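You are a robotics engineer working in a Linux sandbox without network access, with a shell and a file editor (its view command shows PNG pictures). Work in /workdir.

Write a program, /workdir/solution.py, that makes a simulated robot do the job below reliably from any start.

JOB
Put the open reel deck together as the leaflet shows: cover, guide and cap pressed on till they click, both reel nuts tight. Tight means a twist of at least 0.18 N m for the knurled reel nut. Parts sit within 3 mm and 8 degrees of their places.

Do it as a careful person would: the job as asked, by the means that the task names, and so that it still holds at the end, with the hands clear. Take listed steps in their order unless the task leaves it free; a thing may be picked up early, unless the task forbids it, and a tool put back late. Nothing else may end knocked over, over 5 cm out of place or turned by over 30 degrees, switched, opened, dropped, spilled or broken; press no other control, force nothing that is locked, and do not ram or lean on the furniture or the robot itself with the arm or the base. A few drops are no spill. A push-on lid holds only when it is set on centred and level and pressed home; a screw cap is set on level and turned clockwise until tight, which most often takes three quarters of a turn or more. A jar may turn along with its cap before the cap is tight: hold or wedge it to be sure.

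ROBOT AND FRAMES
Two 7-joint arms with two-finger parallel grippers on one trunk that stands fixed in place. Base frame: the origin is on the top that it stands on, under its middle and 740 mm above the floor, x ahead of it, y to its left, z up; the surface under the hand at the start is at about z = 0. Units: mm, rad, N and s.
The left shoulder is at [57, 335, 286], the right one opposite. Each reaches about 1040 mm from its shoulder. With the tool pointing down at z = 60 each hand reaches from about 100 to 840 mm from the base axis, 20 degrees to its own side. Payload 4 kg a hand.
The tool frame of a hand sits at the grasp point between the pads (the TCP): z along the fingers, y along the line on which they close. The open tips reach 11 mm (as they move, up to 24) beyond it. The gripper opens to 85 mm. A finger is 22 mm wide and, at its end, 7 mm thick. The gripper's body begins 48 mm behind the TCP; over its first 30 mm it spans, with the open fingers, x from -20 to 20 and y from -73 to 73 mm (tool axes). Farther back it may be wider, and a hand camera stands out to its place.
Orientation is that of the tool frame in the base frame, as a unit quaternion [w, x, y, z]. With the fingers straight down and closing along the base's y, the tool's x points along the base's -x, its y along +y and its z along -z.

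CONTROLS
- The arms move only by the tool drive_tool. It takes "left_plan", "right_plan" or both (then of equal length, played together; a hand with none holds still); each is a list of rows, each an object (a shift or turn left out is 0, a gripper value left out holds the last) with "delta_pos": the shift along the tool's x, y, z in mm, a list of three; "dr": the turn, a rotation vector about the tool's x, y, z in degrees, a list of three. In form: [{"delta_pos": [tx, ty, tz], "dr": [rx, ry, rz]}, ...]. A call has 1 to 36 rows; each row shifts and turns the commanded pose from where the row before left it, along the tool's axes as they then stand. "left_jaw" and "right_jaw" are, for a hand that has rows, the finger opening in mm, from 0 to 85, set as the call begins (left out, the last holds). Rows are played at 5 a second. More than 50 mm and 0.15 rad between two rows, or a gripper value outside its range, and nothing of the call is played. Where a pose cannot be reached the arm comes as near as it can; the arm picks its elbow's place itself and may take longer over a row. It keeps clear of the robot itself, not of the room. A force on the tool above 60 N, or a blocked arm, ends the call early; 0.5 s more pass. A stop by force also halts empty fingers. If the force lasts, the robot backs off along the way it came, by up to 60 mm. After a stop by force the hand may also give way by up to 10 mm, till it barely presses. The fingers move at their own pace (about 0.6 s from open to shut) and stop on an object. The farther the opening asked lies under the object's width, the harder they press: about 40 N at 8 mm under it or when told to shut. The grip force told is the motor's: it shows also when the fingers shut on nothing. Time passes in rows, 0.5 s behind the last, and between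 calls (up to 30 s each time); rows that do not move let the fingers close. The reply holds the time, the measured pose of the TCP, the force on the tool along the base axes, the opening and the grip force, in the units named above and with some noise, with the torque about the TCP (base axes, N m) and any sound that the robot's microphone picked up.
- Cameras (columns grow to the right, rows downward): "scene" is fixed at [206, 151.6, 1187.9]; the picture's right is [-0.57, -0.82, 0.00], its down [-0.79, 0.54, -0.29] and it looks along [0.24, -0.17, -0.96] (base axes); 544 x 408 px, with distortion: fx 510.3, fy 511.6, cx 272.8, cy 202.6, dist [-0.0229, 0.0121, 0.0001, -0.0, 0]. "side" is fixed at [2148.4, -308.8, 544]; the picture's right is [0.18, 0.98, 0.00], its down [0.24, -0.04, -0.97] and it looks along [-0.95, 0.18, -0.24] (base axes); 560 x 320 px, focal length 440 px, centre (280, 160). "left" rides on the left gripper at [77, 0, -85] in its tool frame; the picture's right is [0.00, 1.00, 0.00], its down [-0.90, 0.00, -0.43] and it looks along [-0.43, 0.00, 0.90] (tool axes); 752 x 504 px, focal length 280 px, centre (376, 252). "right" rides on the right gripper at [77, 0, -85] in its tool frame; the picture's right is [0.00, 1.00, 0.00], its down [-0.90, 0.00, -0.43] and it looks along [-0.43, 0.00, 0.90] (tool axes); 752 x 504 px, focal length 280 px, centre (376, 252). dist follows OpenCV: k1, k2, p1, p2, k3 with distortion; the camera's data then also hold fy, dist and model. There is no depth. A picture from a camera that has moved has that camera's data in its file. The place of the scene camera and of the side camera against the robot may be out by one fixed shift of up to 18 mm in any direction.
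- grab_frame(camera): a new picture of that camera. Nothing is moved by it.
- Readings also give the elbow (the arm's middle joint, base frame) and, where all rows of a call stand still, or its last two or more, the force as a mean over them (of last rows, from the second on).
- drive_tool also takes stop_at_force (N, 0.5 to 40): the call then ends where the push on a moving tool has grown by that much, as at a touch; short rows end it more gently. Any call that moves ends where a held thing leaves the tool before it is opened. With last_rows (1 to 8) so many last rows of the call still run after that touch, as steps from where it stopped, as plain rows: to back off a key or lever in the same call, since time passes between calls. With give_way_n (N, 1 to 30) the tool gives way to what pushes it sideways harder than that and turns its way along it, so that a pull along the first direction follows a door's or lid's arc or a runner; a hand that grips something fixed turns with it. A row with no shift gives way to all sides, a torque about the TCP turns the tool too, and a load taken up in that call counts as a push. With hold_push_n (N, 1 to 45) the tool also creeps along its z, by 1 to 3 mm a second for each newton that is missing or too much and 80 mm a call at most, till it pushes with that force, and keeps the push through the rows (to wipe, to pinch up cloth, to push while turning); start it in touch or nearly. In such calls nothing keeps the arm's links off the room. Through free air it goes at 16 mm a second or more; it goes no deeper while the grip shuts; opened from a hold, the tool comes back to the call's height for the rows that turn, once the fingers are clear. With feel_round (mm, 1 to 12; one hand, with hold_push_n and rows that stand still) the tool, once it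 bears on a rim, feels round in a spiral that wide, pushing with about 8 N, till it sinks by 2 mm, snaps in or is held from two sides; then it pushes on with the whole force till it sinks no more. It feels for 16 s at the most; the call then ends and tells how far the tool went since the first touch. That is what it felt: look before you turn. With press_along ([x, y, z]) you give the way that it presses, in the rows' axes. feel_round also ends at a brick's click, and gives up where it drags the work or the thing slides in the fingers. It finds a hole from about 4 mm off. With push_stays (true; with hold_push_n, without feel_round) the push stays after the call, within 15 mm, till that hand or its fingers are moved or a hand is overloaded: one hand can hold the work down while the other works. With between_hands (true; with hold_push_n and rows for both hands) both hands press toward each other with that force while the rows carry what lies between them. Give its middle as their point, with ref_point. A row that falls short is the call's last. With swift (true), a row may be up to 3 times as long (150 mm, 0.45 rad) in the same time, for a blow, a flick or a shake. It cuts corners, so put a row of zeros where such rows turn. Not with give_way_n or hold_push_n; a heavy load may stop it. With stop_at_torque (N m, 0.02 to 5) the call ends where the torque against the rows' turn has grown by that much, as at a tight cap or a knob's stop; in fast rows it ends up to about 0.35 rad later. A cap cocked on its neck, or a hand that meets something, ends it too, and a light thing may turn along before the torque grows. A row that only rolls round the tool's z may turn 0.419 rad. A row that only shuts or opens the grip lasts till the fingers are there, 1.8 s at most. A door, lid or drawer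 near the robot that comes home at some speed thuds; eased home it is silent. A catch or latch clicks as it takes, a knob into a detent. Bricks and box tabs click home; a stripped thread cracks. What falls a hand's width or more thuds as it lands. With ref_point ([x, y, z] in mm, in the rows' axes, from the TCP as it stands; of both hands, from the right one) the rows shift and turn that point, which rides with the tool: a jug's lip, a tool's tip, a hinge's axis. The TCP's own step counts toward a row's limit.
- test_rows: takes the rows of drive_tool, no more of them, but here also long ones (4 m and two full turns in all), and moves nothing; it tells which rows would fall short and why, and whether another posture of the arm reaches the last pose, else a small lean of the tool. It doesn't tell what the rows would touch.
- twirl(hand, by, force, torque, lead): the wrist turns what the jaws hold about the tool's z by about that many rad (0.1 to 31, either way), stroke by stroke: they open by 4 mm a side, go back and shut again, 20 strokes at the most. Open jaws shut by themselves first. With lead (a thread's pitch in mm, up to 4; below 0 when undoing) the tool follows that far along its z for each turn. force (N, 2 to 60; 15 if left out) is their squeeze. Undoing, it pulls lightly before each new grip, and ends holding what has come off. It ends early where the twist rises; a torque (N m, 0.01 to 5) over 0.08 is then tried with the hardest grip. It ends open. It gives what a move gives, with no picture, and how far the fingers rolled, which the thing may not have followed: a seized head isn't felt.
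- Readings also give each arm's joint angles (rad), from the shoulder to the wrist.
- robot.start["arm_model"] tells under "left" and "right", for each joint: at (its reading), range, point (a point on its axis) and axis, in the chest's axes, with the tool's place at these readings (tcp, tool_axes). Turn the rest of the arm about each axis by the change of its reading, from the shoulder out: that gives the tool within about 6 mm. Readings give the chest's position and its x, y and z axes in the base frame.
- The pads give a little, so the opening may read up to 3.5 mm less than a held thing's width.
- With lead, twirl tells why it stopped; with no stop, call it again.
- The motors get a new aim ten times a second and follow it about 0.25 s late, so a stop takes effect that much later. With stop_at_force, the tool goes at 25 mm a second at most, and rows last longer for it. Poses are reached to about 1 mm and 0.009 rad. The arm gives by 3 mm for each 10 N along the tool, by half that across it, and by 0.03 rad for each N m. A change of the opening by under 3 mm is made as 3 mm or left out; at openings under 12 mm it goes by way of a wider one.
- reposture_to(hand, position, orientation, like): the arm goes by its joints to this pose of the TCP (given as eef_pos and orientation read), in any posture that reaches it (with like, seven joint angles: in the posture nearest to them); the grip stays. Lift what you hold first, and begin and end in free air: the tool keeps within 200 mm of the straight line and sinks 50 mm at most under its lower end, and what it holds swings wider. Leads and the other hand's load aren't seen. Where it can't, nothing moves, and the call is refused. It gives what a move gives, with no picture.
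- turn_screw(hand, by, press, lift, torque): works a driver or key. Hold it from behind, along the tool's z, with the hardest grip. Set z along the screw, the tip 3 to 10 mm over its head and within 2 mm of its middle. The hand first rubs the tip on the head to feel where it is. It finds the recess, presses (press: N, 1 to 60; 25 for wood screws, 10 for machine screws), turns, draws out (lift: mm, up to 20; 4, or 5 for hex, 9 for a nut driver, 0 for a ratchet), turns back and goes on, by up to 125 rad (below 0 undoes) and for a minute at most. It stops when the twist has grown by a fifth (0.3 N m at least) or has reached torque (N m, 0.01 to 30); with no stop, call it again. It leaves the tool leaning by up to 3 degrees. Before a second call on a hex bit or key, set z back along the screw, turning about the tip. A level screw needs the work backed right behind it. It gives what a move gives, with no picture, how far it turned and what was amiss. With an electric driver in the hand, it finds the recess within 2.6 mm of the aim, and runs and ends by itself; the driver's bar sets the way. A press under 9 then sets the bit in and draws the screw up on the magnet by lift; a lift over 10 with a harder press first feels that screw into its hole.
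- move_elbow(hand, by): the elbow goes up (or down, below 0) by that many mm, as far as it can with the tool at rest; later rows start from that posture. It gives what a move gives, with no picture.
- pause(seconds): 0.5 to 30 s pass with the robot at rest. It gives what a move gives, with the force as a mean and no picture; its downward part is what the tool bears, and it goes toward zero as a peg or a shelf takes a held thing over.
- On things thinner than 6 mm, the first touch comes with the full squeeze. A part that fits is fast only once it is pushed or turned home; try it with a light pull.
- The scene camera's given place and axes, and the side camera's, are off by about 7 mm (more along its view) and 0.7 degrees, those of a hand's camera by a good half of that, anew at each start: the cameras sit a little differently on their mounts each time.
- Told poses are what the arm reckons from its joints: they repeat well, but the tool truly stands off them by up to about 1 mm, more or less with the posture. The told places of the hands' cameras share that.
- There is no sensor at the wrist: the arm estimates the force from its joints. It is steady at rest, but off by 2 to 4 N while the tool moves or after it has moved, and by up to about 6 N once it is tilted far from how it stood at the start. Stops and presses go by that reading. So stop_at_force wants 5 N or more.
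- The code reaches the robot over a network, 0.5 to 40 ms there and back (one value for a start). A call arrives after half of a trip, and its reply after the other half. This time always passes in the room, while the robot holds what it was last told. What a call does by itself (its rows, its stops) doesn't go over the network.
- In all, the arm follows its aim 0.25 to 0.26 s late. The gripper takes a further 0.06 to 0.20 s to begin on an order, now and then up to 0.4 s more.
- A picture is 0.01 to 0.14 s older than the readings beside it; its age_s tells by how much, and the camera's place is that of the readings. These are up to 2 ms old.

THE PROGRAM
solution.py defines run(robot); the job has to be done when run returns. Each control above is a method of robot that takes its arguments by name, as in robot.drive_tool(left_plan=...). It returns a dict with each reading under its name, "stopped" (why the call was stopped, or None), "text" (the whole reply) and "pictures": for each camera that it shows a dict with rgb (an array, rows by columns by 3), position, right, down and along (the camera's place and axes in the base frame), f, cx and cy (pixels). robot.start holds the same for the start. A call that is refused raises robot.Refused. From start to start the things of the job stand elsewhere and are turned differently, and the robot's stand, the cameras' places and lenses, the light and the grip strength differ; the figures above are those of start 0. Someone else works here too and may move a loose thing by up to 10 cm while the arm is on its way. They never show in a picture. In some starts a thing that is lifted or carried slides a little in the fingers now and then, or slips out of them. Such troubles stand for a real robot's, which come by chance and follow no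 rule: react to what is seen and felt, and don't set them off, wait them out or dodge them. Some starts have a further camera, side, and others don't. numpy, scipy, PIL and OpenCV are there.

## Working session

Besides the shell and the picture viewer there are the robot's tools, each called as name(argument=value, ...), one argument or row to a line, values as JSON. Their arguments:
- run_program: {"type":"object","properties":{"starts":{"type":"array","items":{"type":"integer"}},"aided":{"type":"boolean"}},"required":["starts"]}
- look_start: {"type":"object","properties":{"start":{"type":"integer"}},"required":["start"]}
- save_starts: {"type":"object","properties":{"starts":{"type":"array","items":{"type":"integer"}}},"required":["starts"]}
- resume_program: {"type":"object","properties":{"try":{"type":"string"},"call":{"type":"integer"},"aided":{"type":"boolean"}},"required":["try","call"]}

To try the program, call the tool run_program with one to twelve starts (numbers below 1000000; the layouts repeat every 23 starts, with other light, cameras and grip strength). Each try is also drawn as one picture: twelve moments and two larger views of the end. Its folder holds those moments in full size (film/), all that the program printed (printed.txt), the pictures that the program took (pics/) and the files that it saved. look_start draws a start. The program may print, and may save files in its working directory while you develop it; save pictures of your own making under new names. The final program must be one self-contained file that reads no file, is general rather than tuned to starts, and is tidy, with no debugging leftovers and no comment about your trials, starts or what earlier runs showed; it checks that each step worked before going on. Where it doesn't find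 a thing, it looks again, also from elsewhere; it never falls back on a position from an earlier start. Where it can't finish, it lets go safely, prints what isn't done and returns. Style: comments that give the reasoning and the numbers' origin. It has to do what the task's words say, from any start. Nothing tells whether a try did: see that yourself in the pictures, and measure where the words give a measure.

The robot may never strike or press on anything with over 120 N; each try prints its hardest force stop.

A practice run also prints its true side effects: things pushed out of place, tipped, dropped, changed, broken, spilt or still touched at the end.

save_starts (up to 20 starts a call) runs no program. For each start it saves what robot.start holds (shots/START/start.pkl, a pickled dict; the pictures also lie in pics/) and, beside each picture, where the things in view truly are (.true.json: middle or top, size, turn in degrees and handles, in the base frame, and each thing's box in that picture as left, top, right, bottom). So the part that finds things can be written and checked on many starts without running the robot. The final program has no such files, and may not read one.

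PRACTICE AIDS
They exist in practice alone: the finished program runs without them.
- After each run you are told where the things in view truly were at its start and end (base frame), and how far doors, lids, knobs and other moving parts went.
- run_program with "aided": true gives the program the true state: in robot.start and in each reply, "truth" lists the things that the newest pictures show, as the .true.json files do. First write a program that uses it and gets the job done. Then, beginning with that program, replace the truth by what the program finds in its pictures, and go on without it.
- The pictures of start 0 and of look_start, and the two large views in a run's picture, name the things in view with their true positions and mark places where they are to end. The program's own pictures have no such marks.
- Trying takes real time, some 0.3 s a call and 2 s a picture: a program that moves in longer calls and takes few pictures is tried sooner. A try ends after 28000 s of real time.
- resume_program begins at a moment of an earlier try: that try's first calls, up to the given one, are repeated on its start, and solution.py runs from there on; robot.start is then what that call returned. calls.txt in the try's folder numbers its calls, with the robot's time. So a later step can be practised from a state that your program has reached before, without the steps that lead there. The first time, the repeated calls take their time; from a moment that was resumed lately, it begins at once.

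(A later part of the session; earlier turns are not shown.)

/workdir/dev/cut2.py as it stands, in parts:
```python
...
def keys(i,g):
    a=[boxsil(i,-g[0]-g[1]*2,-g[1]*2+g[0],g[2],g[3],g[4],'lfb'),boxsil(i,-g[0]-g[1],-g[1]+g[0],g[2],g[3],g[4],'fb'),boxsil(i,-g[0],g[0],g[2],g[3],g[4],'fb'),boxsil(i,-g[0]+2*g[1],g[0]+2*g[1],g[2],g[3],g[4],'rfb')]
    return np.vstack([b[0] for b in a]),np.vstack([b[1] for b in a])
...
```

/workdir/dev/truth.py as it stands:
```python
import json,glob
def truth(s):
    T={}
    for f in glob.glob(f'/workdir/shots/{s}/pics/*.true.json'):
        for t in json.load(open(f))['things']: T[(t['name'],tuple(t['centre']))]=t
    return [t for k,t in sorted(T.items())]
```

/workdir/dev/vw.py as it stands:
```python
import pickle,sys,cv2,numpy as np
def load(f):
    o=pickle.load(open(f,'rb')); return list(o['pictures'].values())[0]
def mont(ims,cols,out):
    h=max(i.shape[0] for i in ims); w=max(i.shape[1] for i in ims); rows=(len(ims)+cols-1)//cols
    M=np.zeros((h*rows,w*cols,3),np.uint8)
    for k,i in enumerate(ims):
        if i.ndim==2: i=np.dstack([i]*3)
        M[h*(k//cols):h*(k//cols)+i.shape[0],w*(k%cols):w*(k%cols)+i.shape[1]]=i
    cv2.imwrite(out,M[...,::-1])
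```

View /workdir/v/a.png

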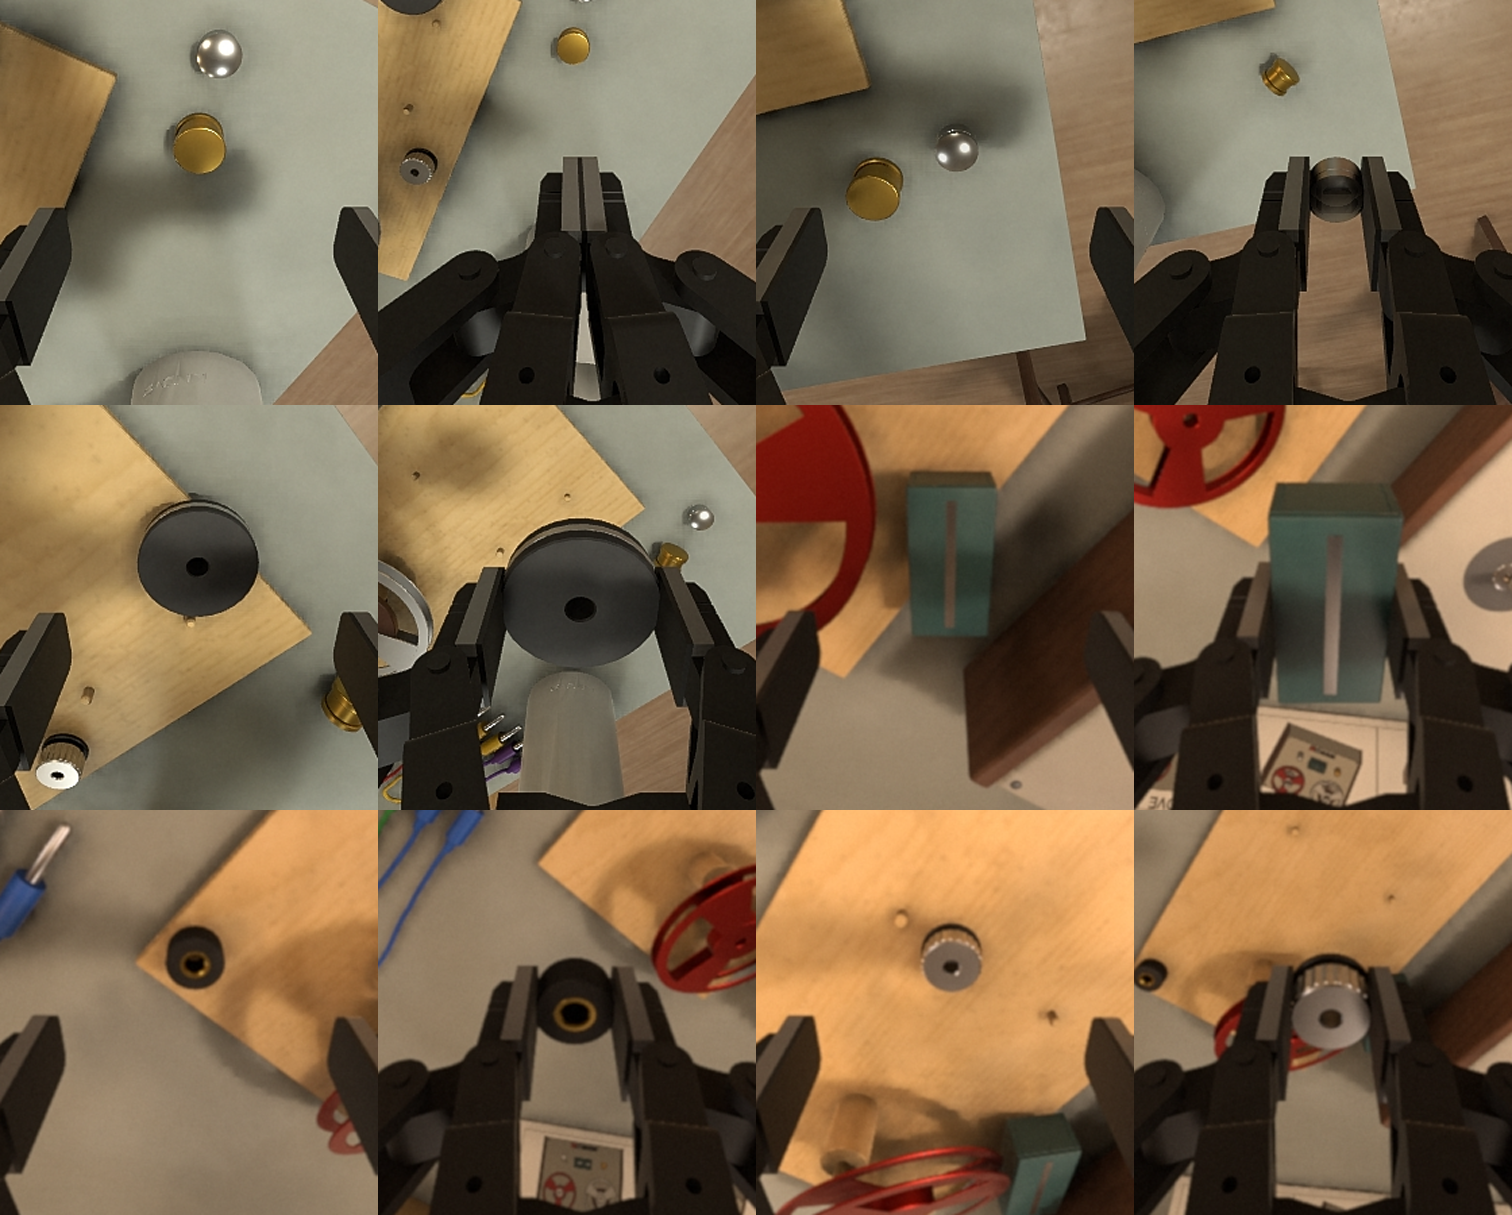

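View /workdir/v/b.png

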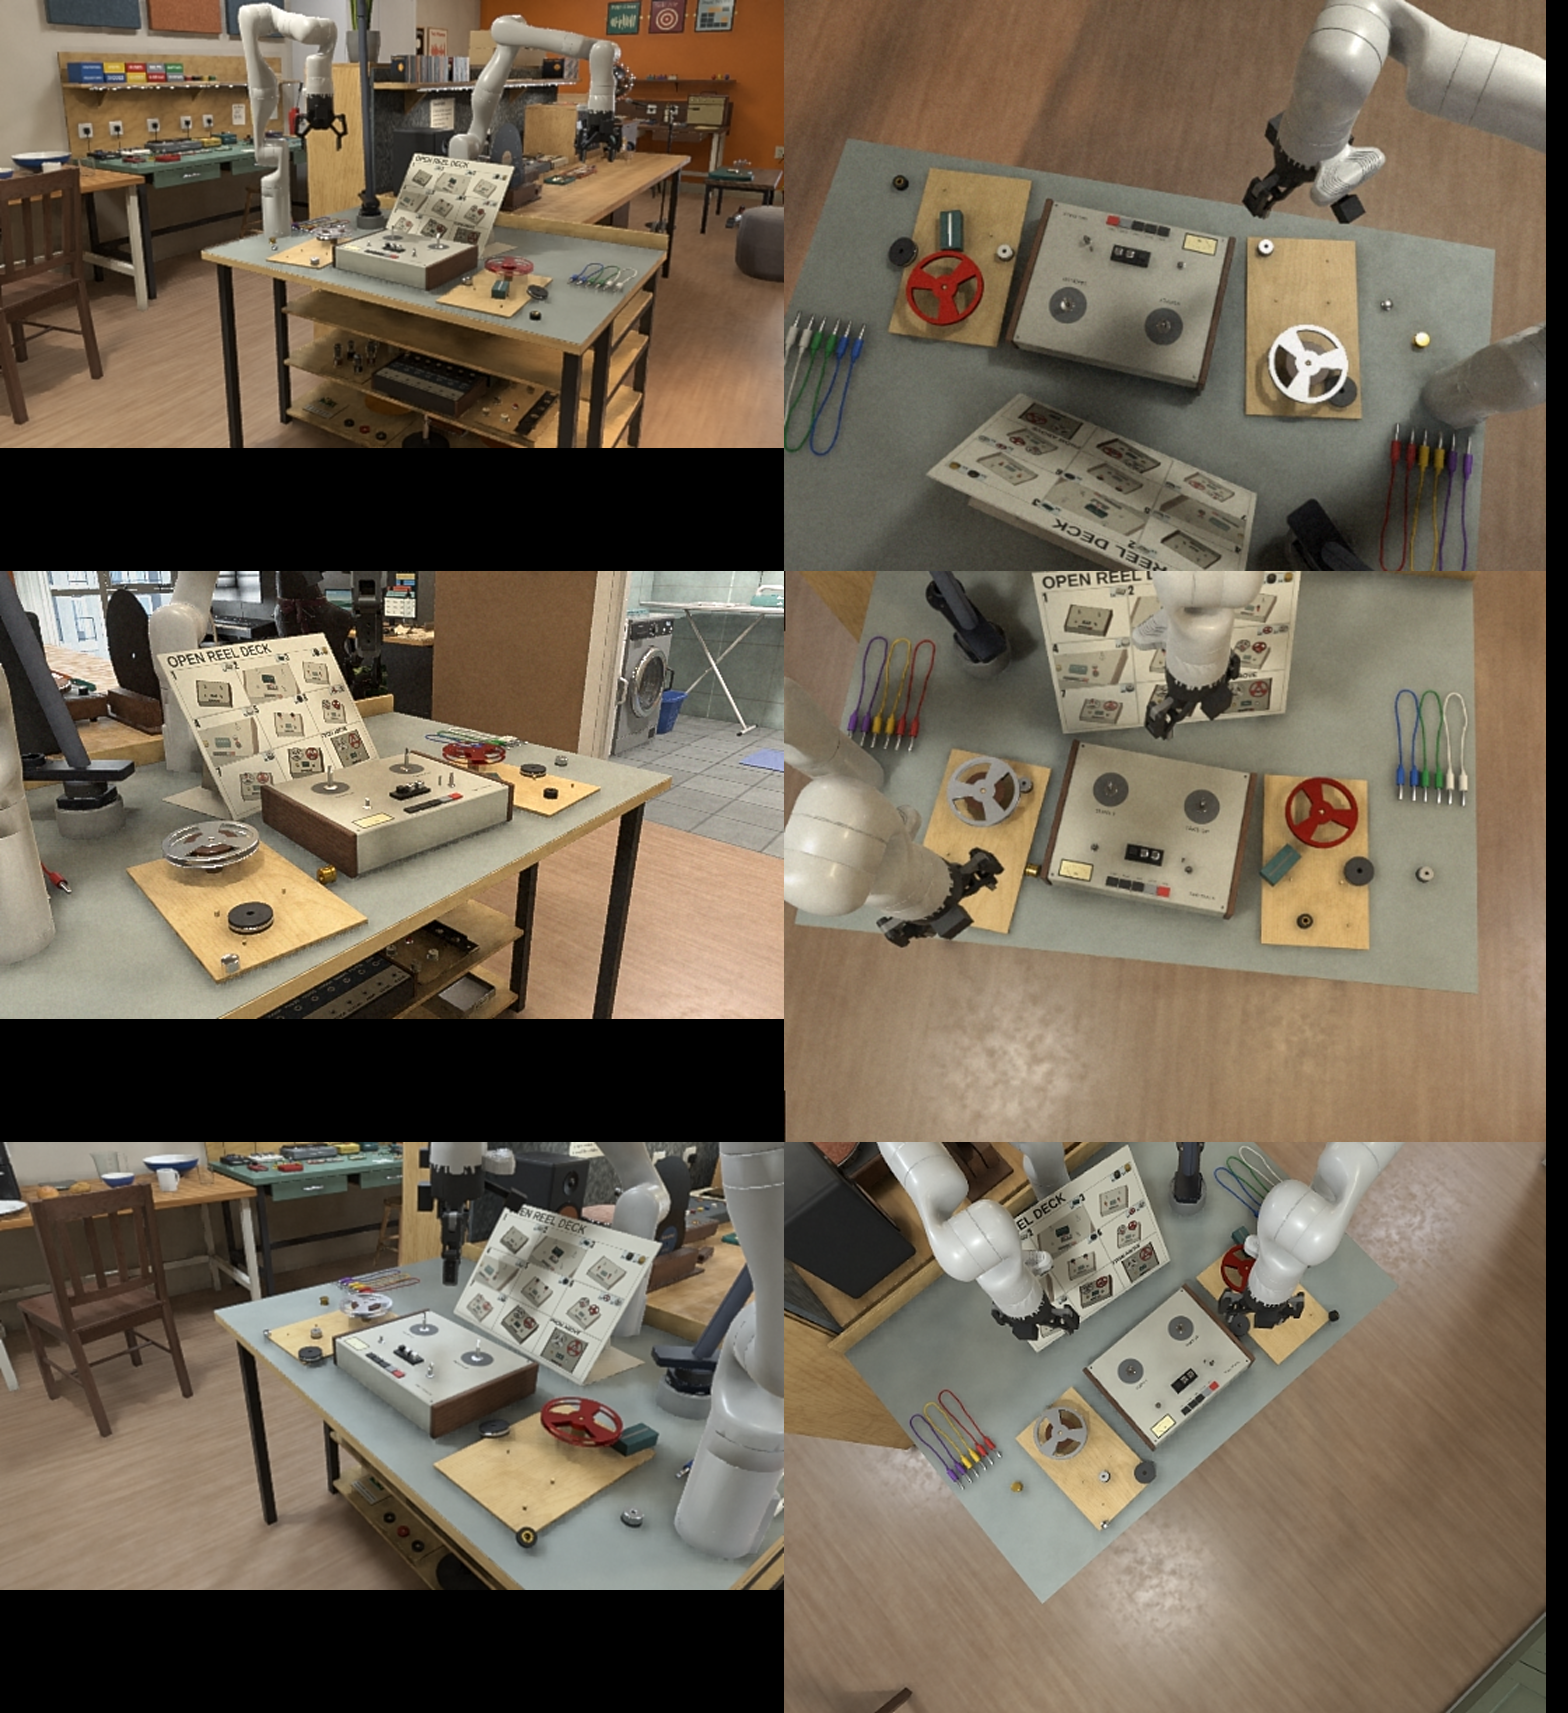

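```bash
cd /workdir; python3 - <<'E'
import sys; sys.path.insert(0,'/workdir/dev')
from truth import truth
import numpy as np
U=[];names=set()
for s in range(23):
    T=truth(s); d=[t for t in T if t['name']=='open reel deck'][0]
    a=np.radians(d['yaw']); c=np.array(d['centre'][:2]); R=np.array([[np.cos(a),np.sin(a)],[-np.sin(a),np.cos(a)]])
    plugs=[t for t in T if 'plug' in t['name']]
    for t in T:
        n=t['name']; names.add(n)
        if any(k in n for k in ['platter','roller','nut','guide','cover']) and 'board' not in n:
            p=R@(np.array(t['centre'][:2])-c); 
            dp=min([np.hypot(*(np.array(t['centre'][:2])-q['centre'][:2])) for q in plugs] or [999])
            U.append([*p,dp])
            if dp<110: print(s,n,t['centre'],dp)
U=np.array(U); print(np.abs(U[:,0]).min(),np.abs(U[:,0]).max(),U[:,1].min(),U[:,1].max()); print(sorted(names))
for s in (0,6,15):
    T=truth(s); d=[t for t in T if t['name']=='open reel deck'][0]
    a=np.radians(d['yaw']); c=np.array(d['centre'][:2]); R=np.array([[np.cos(a),np.sin(a)],[-np.sin(a),np.cos(a)]])
    print(s,[(t['name'][:10],(R@(np.array(t['centre'][:2])-c)).round().tolist()) for t in T if 'plug' in t['name']])
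for s in (6,10,18,20,22,14):
    T=truth(s); d=[t for t in T if t['name']=='open reel deck'][0]
    a=np.radians(d['yaw']); c=np.array(d['centre'][:2]); R=np.array([[np.cos(a),np.sin(a)],[-np.sin(a),np.cos(a)]])
    for t in T:
        if t.get('tilt',0)>60 and 'plug' not in t['name']: print(s,d['yaw'],t,R@(np.array(t['centre'][:2])-c))
E
cat dev/ba2.py | head -70
```

```text
11 rubber pinch roller [661.0, 372.0, 16.0] 78.71467461661771
13 reel platter [760.0, 351.0, 7.0] 109.71326264403953
16 reel platter [635.0, 352.0, 16.0] 109.288608738514
17 rubber pinch roller [725.0, 336.0, 16.0] 109.63576058932597
21 head cover [660.0, 351.0, 21.0] 98.2344135219425
157.4653172252755 507.88904539005296 -213.97961828616198 198.3240626745113
['blue synth lead', 'blue synth plug', 'brass tape guide', 'empty red reel', 'green synth lead', 'head cover', 'knurled reel nut', 'open reel deck', 'red synth plug', 'reel board', 'reel deck leaflet', 'reel platter', 'roller board', 'roller cap', 'rubber pinch roller', 'silver tape reel', 'white synth lead']
0 [('blue synth', [423.0, 175.0])]
6 []
15 [('red synth ', [-455.0, 144.0]), ('red synth ', [-480.0, 145.0])]
6 40.0 {'name': 'brass tape guide', 'centre': [403.0, -183.0, 12.0], 'size': [24.0, 24.0, 18.0], 'yaw': -53.0, 'tilt': 90, 'foot_top_z': [-2.0, 26.0], 'box': [92, 140, 115, 160]} [-192.28897099 -106.25888967]
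10 45.0 {'name': 'brass tape guide', 'centre': [350.0, -147.0, 12.0], 'size': [24.0, 24.0, 18.0], 'yaw': -58.0, 'tilt': 90, 'foot_top_z': [-2.0, 26.0], 'box': [19, 45, 39, 65]} [-206.47518011  -26.87005769]
18 48.0 {'name': 'brass tape guide', 'centre': [380.0, -164.0, 12.0], 'size': [24.0, 24.0, 18.0], 'yaw': -51.0, 'tilt': 89, 'foot_top_z': [-5.0, 29.0]} [-214.35779823  -36.91523181]
20 139.0 {'name': 'brass tape guide', 'centre': [619.0, -150.0, 12.0], 'size': [24.0, 24.0, 18.0], 'yaw': 58.0, 'tilt': 90, 'foot_top_z': [-2.0, 26.0]} [-199.77173403   11.84290009]
22 50.0 {'name': 'brass tape guide', 'centre': [344.0, -122.0, 12.0], 'size': [24.0, 24.0, 18.0], 'yaw': 137.0, 'tilt': 90, 'foot_top_z': [-2.0, 27.0], 'box': [129, 96, 158, 123]} [-207.34482543   15.30109041]
14 45.0 {'name': 'roller cap', 'centre': [154.0, -296.0, 7.0], 'size': [19.0, 19.0, 13.0], 'yaw': 159.0, 'tilt': 180, 'foot_top_z': [0.0, 13.0]} [-450.42701962    6.36396103]
import sys; sys.path.insert(0,'dev')
from ba import *
from scipy.ndimage import map_coordinates, gaussian_filter
x=np.load('dev/he.npy'); he0=x[1:].copy(); he0[6:]=0
def circ(u,v,r,z,n=60):
    t=np.linspace(0,2*np.pi,n,endpoint=False); N=np.c_[np.cos(t),np.sin(t),0*t]; return np.array([u,v,z])+r*N,N
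def rect(u0,u1,v0,v1,z,m=2,n=12):
    P=[];N=[]
    for a in np.linspace(u0+m,u1-m,n): P+=[[a,v0,z],[a,v1,z]]; N+=[[0,-1,0],[0,1,0]]
    for a in np.linspace(v0+m,v1-m,n//2): P+=[[u0,a,z],[u1,a,z]]; N+=[[-1,0,0],[1,0,0]]
    return np.array(P,float),np.array(N,float)
g0=dict(du=80,dr=31,vu0=-136,vu1=-80,vv0=-116.5,vv1=-86.7,iw=2,bias=0)
def model(g):
    a=[circ(-g['du'],48.5,g['dr'],0),circ(g['du'],48.5,g['dr'],0),rect(g['vu0'],g['vu1'],g['vv0'],g['vv1'],0)]
    P,N=rect(g['vu0']+g['iw'],g['vu1']-g['iw'],g['vv0']+g['iw'],g['vv1']-g['iw'],0); a.append((P,-N))
    return np.vstack([x[0] for x in a]),np.vstack([x[1] for x in a])
def Rz(a): return Rot.from_rotvec([0,0,a]).as_matrix()
use=list(range(21))
Gy=[gaussian_filter(cv2.cvtColor(v['rgb'],cv2.COLOR_RGB2GRAY).astype(float),0.6) for v in V]
keys=list(g0)
x=np.r_[474.4,-1.7,68.9,np.radians(41.9),he0[:6],0,0,0,list(g0.values()),np.zeros(6*len(use))]
n0=13+len(keys)
def unpack(x): return x[:4],x[4:13],dict(zip(keys,x[13:n0])),x[n0:].reshape(-1,6)
def toW(x,i,P):
    d,he,g,c=unpack(x); return (P@Rot.from_rotvec(c[i,3:]).as_matrix().T+c[i,:3])@Rz(d[3]).T+d[:3]
def pr(x,i,P): return proj(V[i],x[4:13],toW(x,i,P))
if __name__=='__main__':
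  for it in range(4):
    obs=[]; P,N=model(unpack(x)[2])
    for i in use:
        uv=pr(x,i,P); T=np.cross(N,[0,0,1.]); t=pr(x,i,P+0.1*T)-uv; n=np.c_[t[:,1],-t[:,0]]; n/=np.linalg.norm(n,axis=1)[:,None]; n*=np.sign(((pr(x,i,P+0.1*N)-uv)*n).sum(1))[:,None]
        s=np.arange(-3,3.01,0.25); q=uv[:,None]+s[:,None]*n[:,None]
        pf=map_coordinates(Gy[i],[q[...,1],q[...,0]],order=3 if it==3 else 1); dd=pf[:,4:]-pf[:,:-4]; k=dd.argmax(1).clip(1,dd.shape[1]-2); r=np.arange(len(k))
        a,b,c=dd[r,k-1],dd[r,k],dd[r,k+1]; off=s[2:-2][k]+0.25*np.clip(0.5*(a-c)/(a-2*b+c-1e-9),-1,1)
        ok=(b>10)&(uv>5).all(1)&(uv<[747,499]).all(1)&(np.abs(off)<2.2)&~((uv[:,1]>280)&(np.abs(uv[:,0]-376)<45+np.maximum(0,uv[:,1]-350)*2.2))
        obs.append((ok,uv+off[:,None]*n,n))
    def res(x):
        d,he,g,c=unpack(x); P,N=model(g); o=[]
        for i,(ok,m,n) in zip(use,obs): o.append((((pr(x,i,P)-m)*n).sum(1)+g['bias'])[ok]/0.3)
        return np.r_[np.concatenate(o),(c[:,:3]/0.3).ravel(),(c[:,3:]/0.001).ravel(),he[6]*1e4,he[7:]/0.3]
    r=least_squares(res,x,loss='soft_l1',x_scale='jac',max_nfev=8); x=r.x
    d,he,g,c=unpack(x); print(d[:3],np.degrees(d[3]),he[:3],np.degrees(he[3:6]),he[6:],{k:round(float(v),2) for k,v in g.items()},np.median(np.abs(r.fun))*0.3)
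  print(np.c_[c[:,:3],np.degrees(c[:,3:])])
  np.save('dev/ba2.npy',x)
```

```bash
mkdir -p /workdir/src && cd /workdir && cat > src/10_geometry.py <<'E'
import itertools

import cv2
import numpy as np
from scipy.optimize import least_squares
from scipy.spatial.transform import Rotation

# ---------------------------------------------------------------------------
# Geometry. A pose is a 4 x 4 matrix; most helpers also take stacks of them.
# ---------------------------------------------------------------------------

X, Y, Z = np.eye(3)
DEG = np.pi / 180
inv, norm = np.linalg.inv, np.linalg.norm


def unit(v):
    return v / (norm(v, axis=-1, keepdims=True) + 1e-12)


def pose(p=(0, 0, 0), R=np.eye(3)):
    p = np.asarray(p, float)
    T = np.zeros(np.broadcast_shapes(p.shape[:-1], R.shape[:-2]) + (4, 4))
    T[..., :3, :3], T[..., :3, 3], T[..., 3, 3] = R, p, 1
    return T


def turn(axis, angle=1.0):
    """The pose that only turns, by angle (rad) about axis."""
    return pose(R=Rotation.from_rotvec(np.asarray(angle, float)[..., None] * axis).as_matrix())


def frame(p, z, x=X + 1e-3 * Y):
    """The pose at p with that z axis, and its x axis as near to x as can be."""
    z = unit(z)
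    y = unit(np.cross(z, x))
    return pose(p, np.stack([np.cross(y, z), y, np.broadcast_to(z, y.shape)], -1))


def nudge(T, step):
    """T shifted by step[:3] and turned by step[3:] about its own origin, in base axes."""
    return pose(T[..., :3, 3] + step[..., :3],
                Rotation.from_rotvec(step[..., 3:]).as_matrix() @ T[..., :3, :3])


def move(T, points):
    return points @ np.swapaxes(T[..., :3, :3], -1, -2) + T[..., None, :3, 3]


def place(T, *point):
    return T[:3, :3] @ np.array(point, float) + T[:3, 3]


def rotvec(T):
    return cv2.Rodrigues(np.ascontiguousarray(T[:3, :3]))[0].ravel()


def gap(A, B):
    """Distance (mm) and angle (rad) between two poses."""
    return norm(A[:3, 3] - B[:3, 3]), norm(rotvec(inv(A) @ B))


def straight(A, B, step, angle=0.12):
    """Poses on the straight way from A (left out) to B, at most step mm and angle rad apart."""
    distance, twist = gap(A, B)
    n = int(np.ceil(max(distance / step, twist / angle, 1)))
    share = np.arange(1, n + 1)[:, None] / n
    return list(nudge(A, share * np.r_[B[:3, 3] - A[:3, 3], rotvec(B @ inv(A))]))


def grid(*ranges):
    return np.stack(np.meshgrid(*ranges, indexing='ij'), -1).reshape(-1, len(ranges))


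class Solid:
    """A box, or a cylinder about its z axis: for clearances and for what hides what."""

    def __init__(self, T, half, is_round=False):
        self.T, self.half, self.is_round = T, np.asarray(half, float), is_round

    def moved(self, T):
        return Solid(T @ self.T, self.half, self.is_round)

    def distance(self, points):
        """Signed distance of points from the surface."""
        local = (points - self.T[:3, 3]) @ self.T[:3, :3]
        if self.is_round:
            over = [np.hypot(local[..., 0], local[..., 1]) - self.half[0],
                    np.abs(local[..., 2]) - self.half[2]]
        else:
            over = [np.abs(local[..., i]) - self.half[i] for i in range(3)]
        outside = np.sqrt(sum(np.maximum(d, 0) ** 2 for d in over))
        return outside + np.minimum(np.maximum.reduce(over), 0)

    def entry(self, origin, rays):
        """The multiple of each ray at which it enters the solid; inf where it misses."""
        o, d = (origin - self.T[:3, 3]) @ self.T[:3, :3], rays @ self.T[:3, :3] + 1e-9
        a, b = (-self.half - o) / d, (self.half - o) / d
        near, far = np.minimum(a, b).max(-1), np.maximum(a, b).min(-1)
        if self.is_round:
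            flat = d[..., 0] ** 2 + d[..., 1] ** 2
            middle = -(d[..., :2] @ o[:2]) / flat
            square = middle ** 2 - (o[:2] @ o[:2] - self.half[0] ** 2) / flat
            chord = np.sqrt(np.maximum(square, 0))
            near, far = np.maximum(near, middle - chord), np.minimum(far, middle + chord)
        return np.where((near < far) & (far > 0), near, np.inf)

    def skin(self, step):
        """Points on the surface, about step apart."""
        ticks = [np.linspace(-h, h, int(np.ceil(2 * h / step)) + 1) for h in self.half]
        points = grid(*ticks)
        points = points[np.isclose(np.abs(points), self.half).any(1)]
        if self.is_round:
            flat = points[:, :2]
            flat *= (np.abs(flat).max(1) / (norm(flat, axis=1) + 1e-9))[:, None]
        return move(self.T, points)


def box(x0, x1, y0, y1, z0, z1):
    low, high = np.array([x0, y0, z0], float), np.array([x1, y1, z1], float)
    return Solid(pose((low + high) / 2), np.abs(high - low) / 2)


def rod(x, y, radius, z0, z1):
    return Solid(pose((x, y, (z0 + z1) / 2)), (radius, radius, abs(z1 - z0) / 2), True)


def link(y0, z0, y1, z1, half_x, half_thickness):
    """A bar across x that runs from one point of the y-z plane to another."""
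    a, b = np.array([0, y0, z0], float), np.array([0, y1, z1], float)
    return Solid(frame((a + b) / 2, b - a, X), (half_x, half_thickness, norm(b - a) / 2))


def clearance(balls, solids, enough=30.0):
    """Least room between balls (x, y, z, radius in the last axis) and solids, per set of balls."""
    room = np.full(balls.shape[:-2], enough)
    points, radii = balls[..., :3], balls[..., 3]
    low, high = points.reshape(-1, 3).min(0), points.reshape(-1, 3).max(0)
    for solid in solids:
        extent = np.abs(solid.T[:3, :3]) @ solid.half + radii.max() + enough
        if (solid.T[:3, 3] + extent > low).all() and (solid.T[:3, 3] - extent < high).all():
            room = np.minimum(room, (solid.distance(points) - radii).min(-1))
    return room


def balls_at(T, balls):
    points = move(T, balls[:, :3])
    return np.concatenate([points, np.broadcast_to(balls[:, 3:], points.shape[:-1] + (1,))], -1)


def as_balls(points, radius=0.0):
    return np.column_stack([points, np.full(len(points), radius)])
E
python3 - <<'E'
import sys; sys.path.insert(0,'/workdir/dev')
import os; os.chdir('/workdir')
from vw import *
# look at gripper silhouettes at several widths
ims=[load(f'runs/006_start11/{n}.pkl')['rgb'][250:] for n in ['guide_pre','guide_held','cap_held','platter_held','cover_held','nut_held']]
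mont(ims,2,'v/a.png')
E
```

```text
(no output)
```

```bash
cd /workdir && cat > src/20_robot_model.py <<'E'


# ---------------------------------------------------------------------------
# The robot's own shape and kinematics.
# ---------------------------------------------------------------------------

CAMERA_IN_TOOL = frame((77, 0, -85), np.array([-0.43, 0, 0.903]), Y)
WRIST = 309.5           # from the wrist's centre to the TCP, by the arm model
REACH = (262, 700)      # shoulder to wrist: the elbow's range allows 243 to 735
JOINT_MARGIN = 0.06


def tip(width):
    """How far the finger tips reach beyond the TCP: they swing on 57.5 mm links, 11 to 24 mm."""
    return np.sqrt(57.5 ** 2 - (width / 2 - 5.5) ** 2) - 33


def finger_solids(width):
    """Both fingers at that opening: pad, its carrier, the inner link and the outer links."""
    h, t = width / 2, tip(width)
    solids = []
    for s in (1, -1):
        solids += [box(-11, 11, s * h, s * (h + 7.5), t - 38, t),
                   link(s * (h + 7.5), t - 9, s * (h + 24), t - 51, 13.5, 7),
                   link(s * (h + 7), t - 42, s * 13, -80, 19.5, 7),
                   link(s * (h + 24), t - 46, s * (55 + width / 8), -74, 19.5, 8)]
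    return solids


def hand_balls(width):
    """The whole hand as balls in the tool frame: fine on the fingers, coarse behind them."""
    pads = [s.skin(5.5 if i % 4 < 2 else 9) for i, s in enumerate(finger_solids(width))]
    knuckles = [(0, y, -92, 24) for y in (-42, 0, 42)]
    body = [(0, 0, z, 46) for z in range(-120, -311, -27)]
    cameras = [(77, 0, -88, 31), (55, 0, -115, 26), (60, 26, -170, 30), (60, -26, -170, 30)]
    return np.vstack([as_balls(np.vstack(pads)), knuckles, body, cameras])


class Chain:
    """Forward and inverse kinematics of one arm, from robot.start['arm_model']."""

    def __init__(self, start, hand):
        model = start['arm_model'][hand]
        chest = pose(start['chest position'], np.array(start['chest axes'], float).T)
        self.zero, self.limits = np.array(model['at']), np.array(model['range'])
        self.points = move(chest, np.array(model['point']))
        self.axes = unit(np.array(model['axis']) @ chest[:3, :3].T)
        tool_axes = np.array(model['tool_axes'])
        self.tool = chest @ frame(model['tcp'], tool_axes[2], tool_axes[0])
        self.shoulder = np.array([*self.points[0, :2], self.points[1, 2]])
        self.twists = np.zeros((7, 4, 4))
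        self.twists[:, :3, :3] = np.cross(np.eye(3), self.axes[:, None])
        self.twists[:, :3, 3] = np.cross(self.points, self.axes)
        self.squares = self.twists @ self.twists

    def forward(self, q):
        """The tool's pose, and a point and the axis of each joint."""
        a = (q - self.zero)[:, None, None]
        T = np.eye(4) + np.sin(a) * self.twists + (1 - np.cos(a)) * self.squares
        for i in range(1, 7):
            T[i] = T[i - 1] @ T[i]
        points = (T[:, :3, :3] @ self.points[..., None])[..., 0] + T[:, :3, 3]
        return T[6] @ self.tool, points, (T[:, :3, :3] @ self.axes[..., None])[..., 0]

    def solve(self, goal, q, elbow_up=False):
        """Joints for goal by least motion from q, as drive_tool picks them; None if it can't."""
        for _ in range(40):
            T, points, axes = self.forward(q)
            error = np.r_[(goal[:3, 3] - T[:3, 3]) / 300, rotvec(goal @ inv(T))]
            if norm(error) < 1e-3:
                inside = np.abs(q - self.limits.mean(1)) < np.ptp(self.limits, axis=1) / 2 - JOINT_MARGIN
                return q if inside.all() else None
            J = np.vstack([np.cross(axes, T[:3, 3] - points).T / 300, axes.T])
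            if elbow_up:
                J[:, 2] = 0
            step = J.T @ np.linalg.solve(J @ J.T + 5e-4 * np.eye(6), error)
            q = q + step * min(1, 0.3 / (np.abs(step).max() + 1e-9))
        return None

    def reach(self, T):
        """The vector from the shoulder to the wrist for tool poses T."""
        return T[..., :3, 3] - WRIST * T[..., :3, 2] - self.shoulder

    def posture(self, goal):
        """Joints for goal with the elbow straight up; None if there are none."""
        out = self.reach(goal)
        if not REACH[0] - 8 < norm(out) < REACH[1] + 15:
            return None
        q = np.array([np.arctan2(out[1], out[0]) * self.axes[0, 2], 0.6, 0, 1.5, 0, 1.0, 0])
        T, _, axes = self.forward(q)
        q[6] = np.clip(rotvec(goal @ inv(T)) @ axes[6], -2.9, 2.9)
        return self.solve(goal, q, elbow_up=True)

    def link_balls(self, q):
        """Upper arm and forearm as balls; their housings are up to 110 mm thick."""
        _, points, _ = self.forward(q)
        return as_balls(np.vstack([np.linspace(points[1], points[3], 12)[2:],
                                   np.linspace(points[3], points[5], 8)[1:]]), 55)
E
cat > dev/build.py <<'E'
"""concatenate src modules (+ optional dev extras) into solution.py"""
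import glob,sys
def text(extra=(),skip=()):
    files=[f for f in sorted(glob.glob('/workdir/src/*.py')) if not any(k in f for k in skip)]
    return ''.join(open(f).read() for f in files)+''.join('\n\n'+open(f).read() for f in extra)
if __name__=='__main__':
    out=text(sys.argv[1:]); compile(out,'solution.py','exec'); open('/workdir/solution.py','w').write(out); print(len(out.splitlines()),'lines')
E
cat > dev/t3.py <<'E'
import sys; sys.path.insert(0,'/workdir/dev')
import build,time; exec(build.text())
from vw import *
ims=[]
for n in ['guide_pre','guide_held','cap_held','platter_held','cover_held','nut_held']:
    o=pickle.load(open(f'runs/006_start11/{n}.pkl','rb')); h=list(o['pictures'])[0]; im=o['pictures'][h]['rgb'].copy(); w=o[h+'_width']
    uv=grid(np.arange(504),np.arange(752)); rays=np.c_[(uv[:,1]-376)/279.9,(uv[:,0]-252)/279.9,np.ones(len(uv))]@CAMERA_IN_TOOL[:3,:3].T
    m=np.zeros(len(uv),bool)
    for s in finger_solids(w)+[box(-20,20,-60,60,-100,-74),rod(0,0,40,-140,-80)]: m|=np.isfinite(s.entry(CAMERA_IN_TOOL[:3,3],rays))
    m=m.reshape(504,752).astype(np.uint8); e=m-cv2.erode(m,np.ones((3,3))); im=(255*(im/255.)**0.6).astype(np.uint8); im[e>0]=(0,255,0); ims.append(im[250:])
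mont(ims,2,'v/a.png')
st=pickle.load(open('shots/0/start.pkl','rb'))
print(len(hand_balls(40)))
for h in ('left','right'):
    C=Chain(st,h); print(C.forward(np.array(st[h+'_joint angles']))[0].round(2),st[h+'_eef_pos'])
    t=time.time(); n=0
    for yaw in range(-180,180,30):
        q=C.posture(frame((480,0,100),-Z,np.array([np.cos(yaw*DEG),np.sin(yaw*DEG),0]))); print(yaw,None if q is None else q.round(2))
    print(time.time()-t)
E
python3 dev/t3.py
```

```text
Traceback (most recent call last):
  File "/workdir/dev/t3.py", line 6, in <module>
    o=pickle.load(open(f'runs/006_start11/{n}.pkl','rb')); h=list(o['pictures'])[0]; im=o['pictures'][h]['rgb'].copy(); w=o[h+'_width']
                                                                                                                          ~^^^^^^^^^^^^
KeyError: 'right_width'
```

View /workdir/v/a.png

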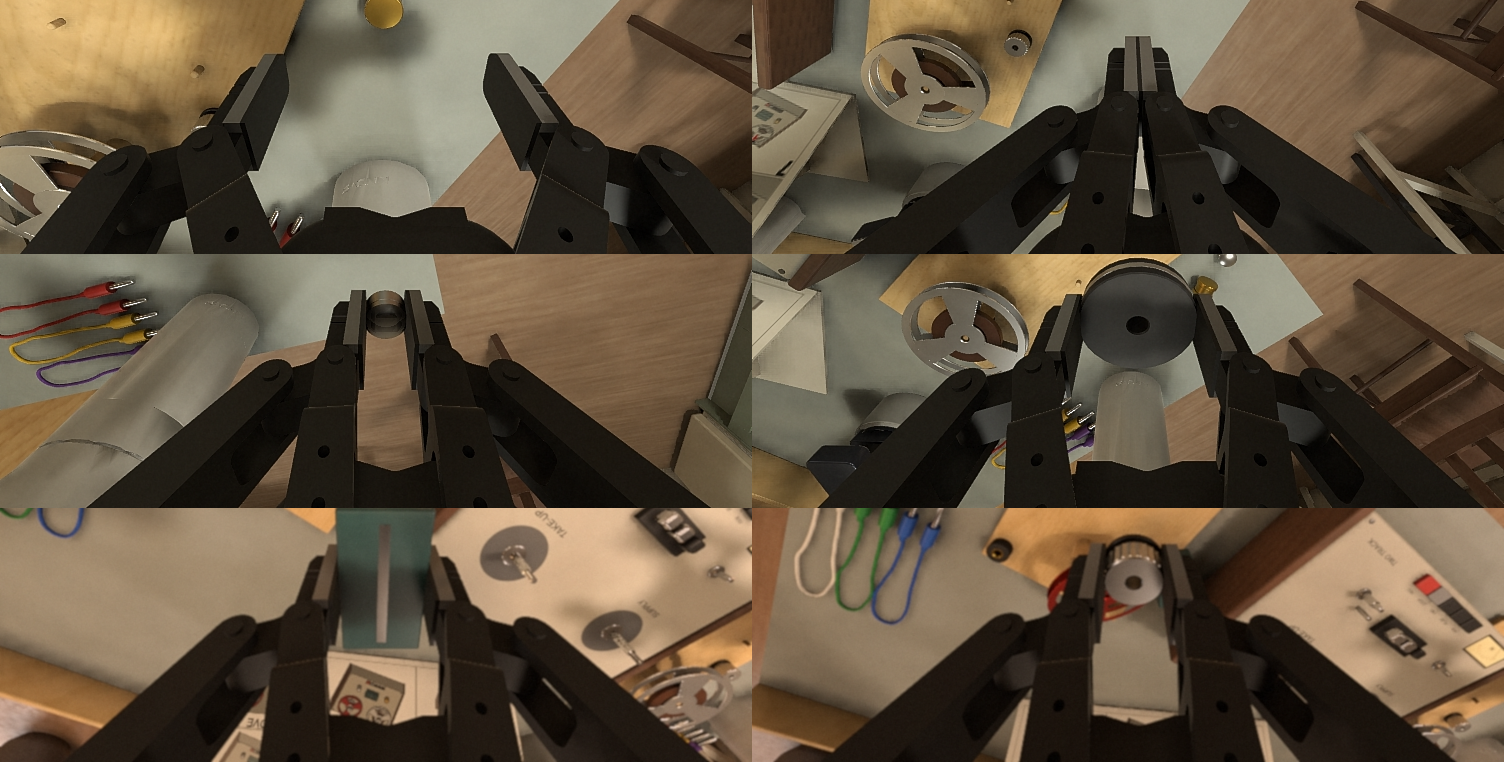

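```bash
cd /workdir && python3 -c "
import pickle; o=pickle.load(open('runs/006_start11/cap_held.pkl','rb')); print(o.keys()); print(o['text'])"
sed -i "s/w=o\[h+'_width'\]/w=dict(guide_pre=85,guide_held=0,cap_held=19,platter_held=51,cover_held=35,nut_held=26)[n]/" dev/t3.py; python3 dev/t3.py
```

```text
dict_keys(['stopped', 'text', 'taken', 'truth', 'pictures'])
taken
1023
[[ -1.     0.    -0.   421.65]
 [  0.     1.     0.   636.56]
 [  0.     0.    -1.   286.14]
 [  0.     0.     0.     1.  ]] [421.4, 636.6, 286.7]
-180 [0.66 0.74 0.   1.48 0.   0.93 2.48]
-150 [0.66 0.74 0.   1.48 0.   0.93 1.95]
-120 [0.66 0.74 0.   1.48 0.   0.93 1.43]
-90 [0.66 0.74 0.   1.48 0.   0.93 0.91]
-60 [0.66 0.74 0.   1.48 0.   0.93 0.38]
-30 [ 0.66  0.74  0.    1.48  0.    0.93 -0.14]
0 [ 0.66  0.74  0.    1.48  0.    0.93 -0.66]
30 [ 0.66  0.74  0.    1.48  0.    0.93 -1.19]
60 [ 0.66  0.74  0.    1.48  0.    0.93 -1.71]
90 [ 0.66  0.74  0.    1.48  0.    0.93 -2.23]
120 [ 0.66  0.74  0.    1.48  0.    0.93 -2.76]
150 None
0.011521339416503906
[[  -1.     -0.     -0.    415.88]
 [  -0.      1.     -0.   -195.36]
 [   0.     -0.     -1.    339.33]
 [   0.      0.      0.      1.  ]] [416.0, -195.8, 339.4]
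-180 [0.66 0.74 0.   1.48 0.   0.93 2.48]
-150 None
-120 [ 0.66  0.74  0.    1.48  0.    0.93 -2.76]
-90 [ 0.66  0.74  0.    1.48  0.    0.93 -2.23]
-60 [ 0.66  0.74  0.    1.48  0.    0.93 -1.71]
-30 [ 0.66  0.74  0.    1.48  0.    0.93 -1.19]
0 [ 0.66  0.74  0.    1.48  0.    0.93 -0.66]
30 [ 0.66  0.74  0.    1.48  0.    0.93 -0.14]
60 [0.66 0.74 0.   1.48 0.   0.93 0.38]
90 [0.66 0.74 0.   1.48 0.   0.93 0.91]
120 [0.66 0.74 0.   1.48 0.   0.93 1.43]
150 [0.66 0.74 0.   1.48 0.   0.93 1.95]
0.00654911994934082
```

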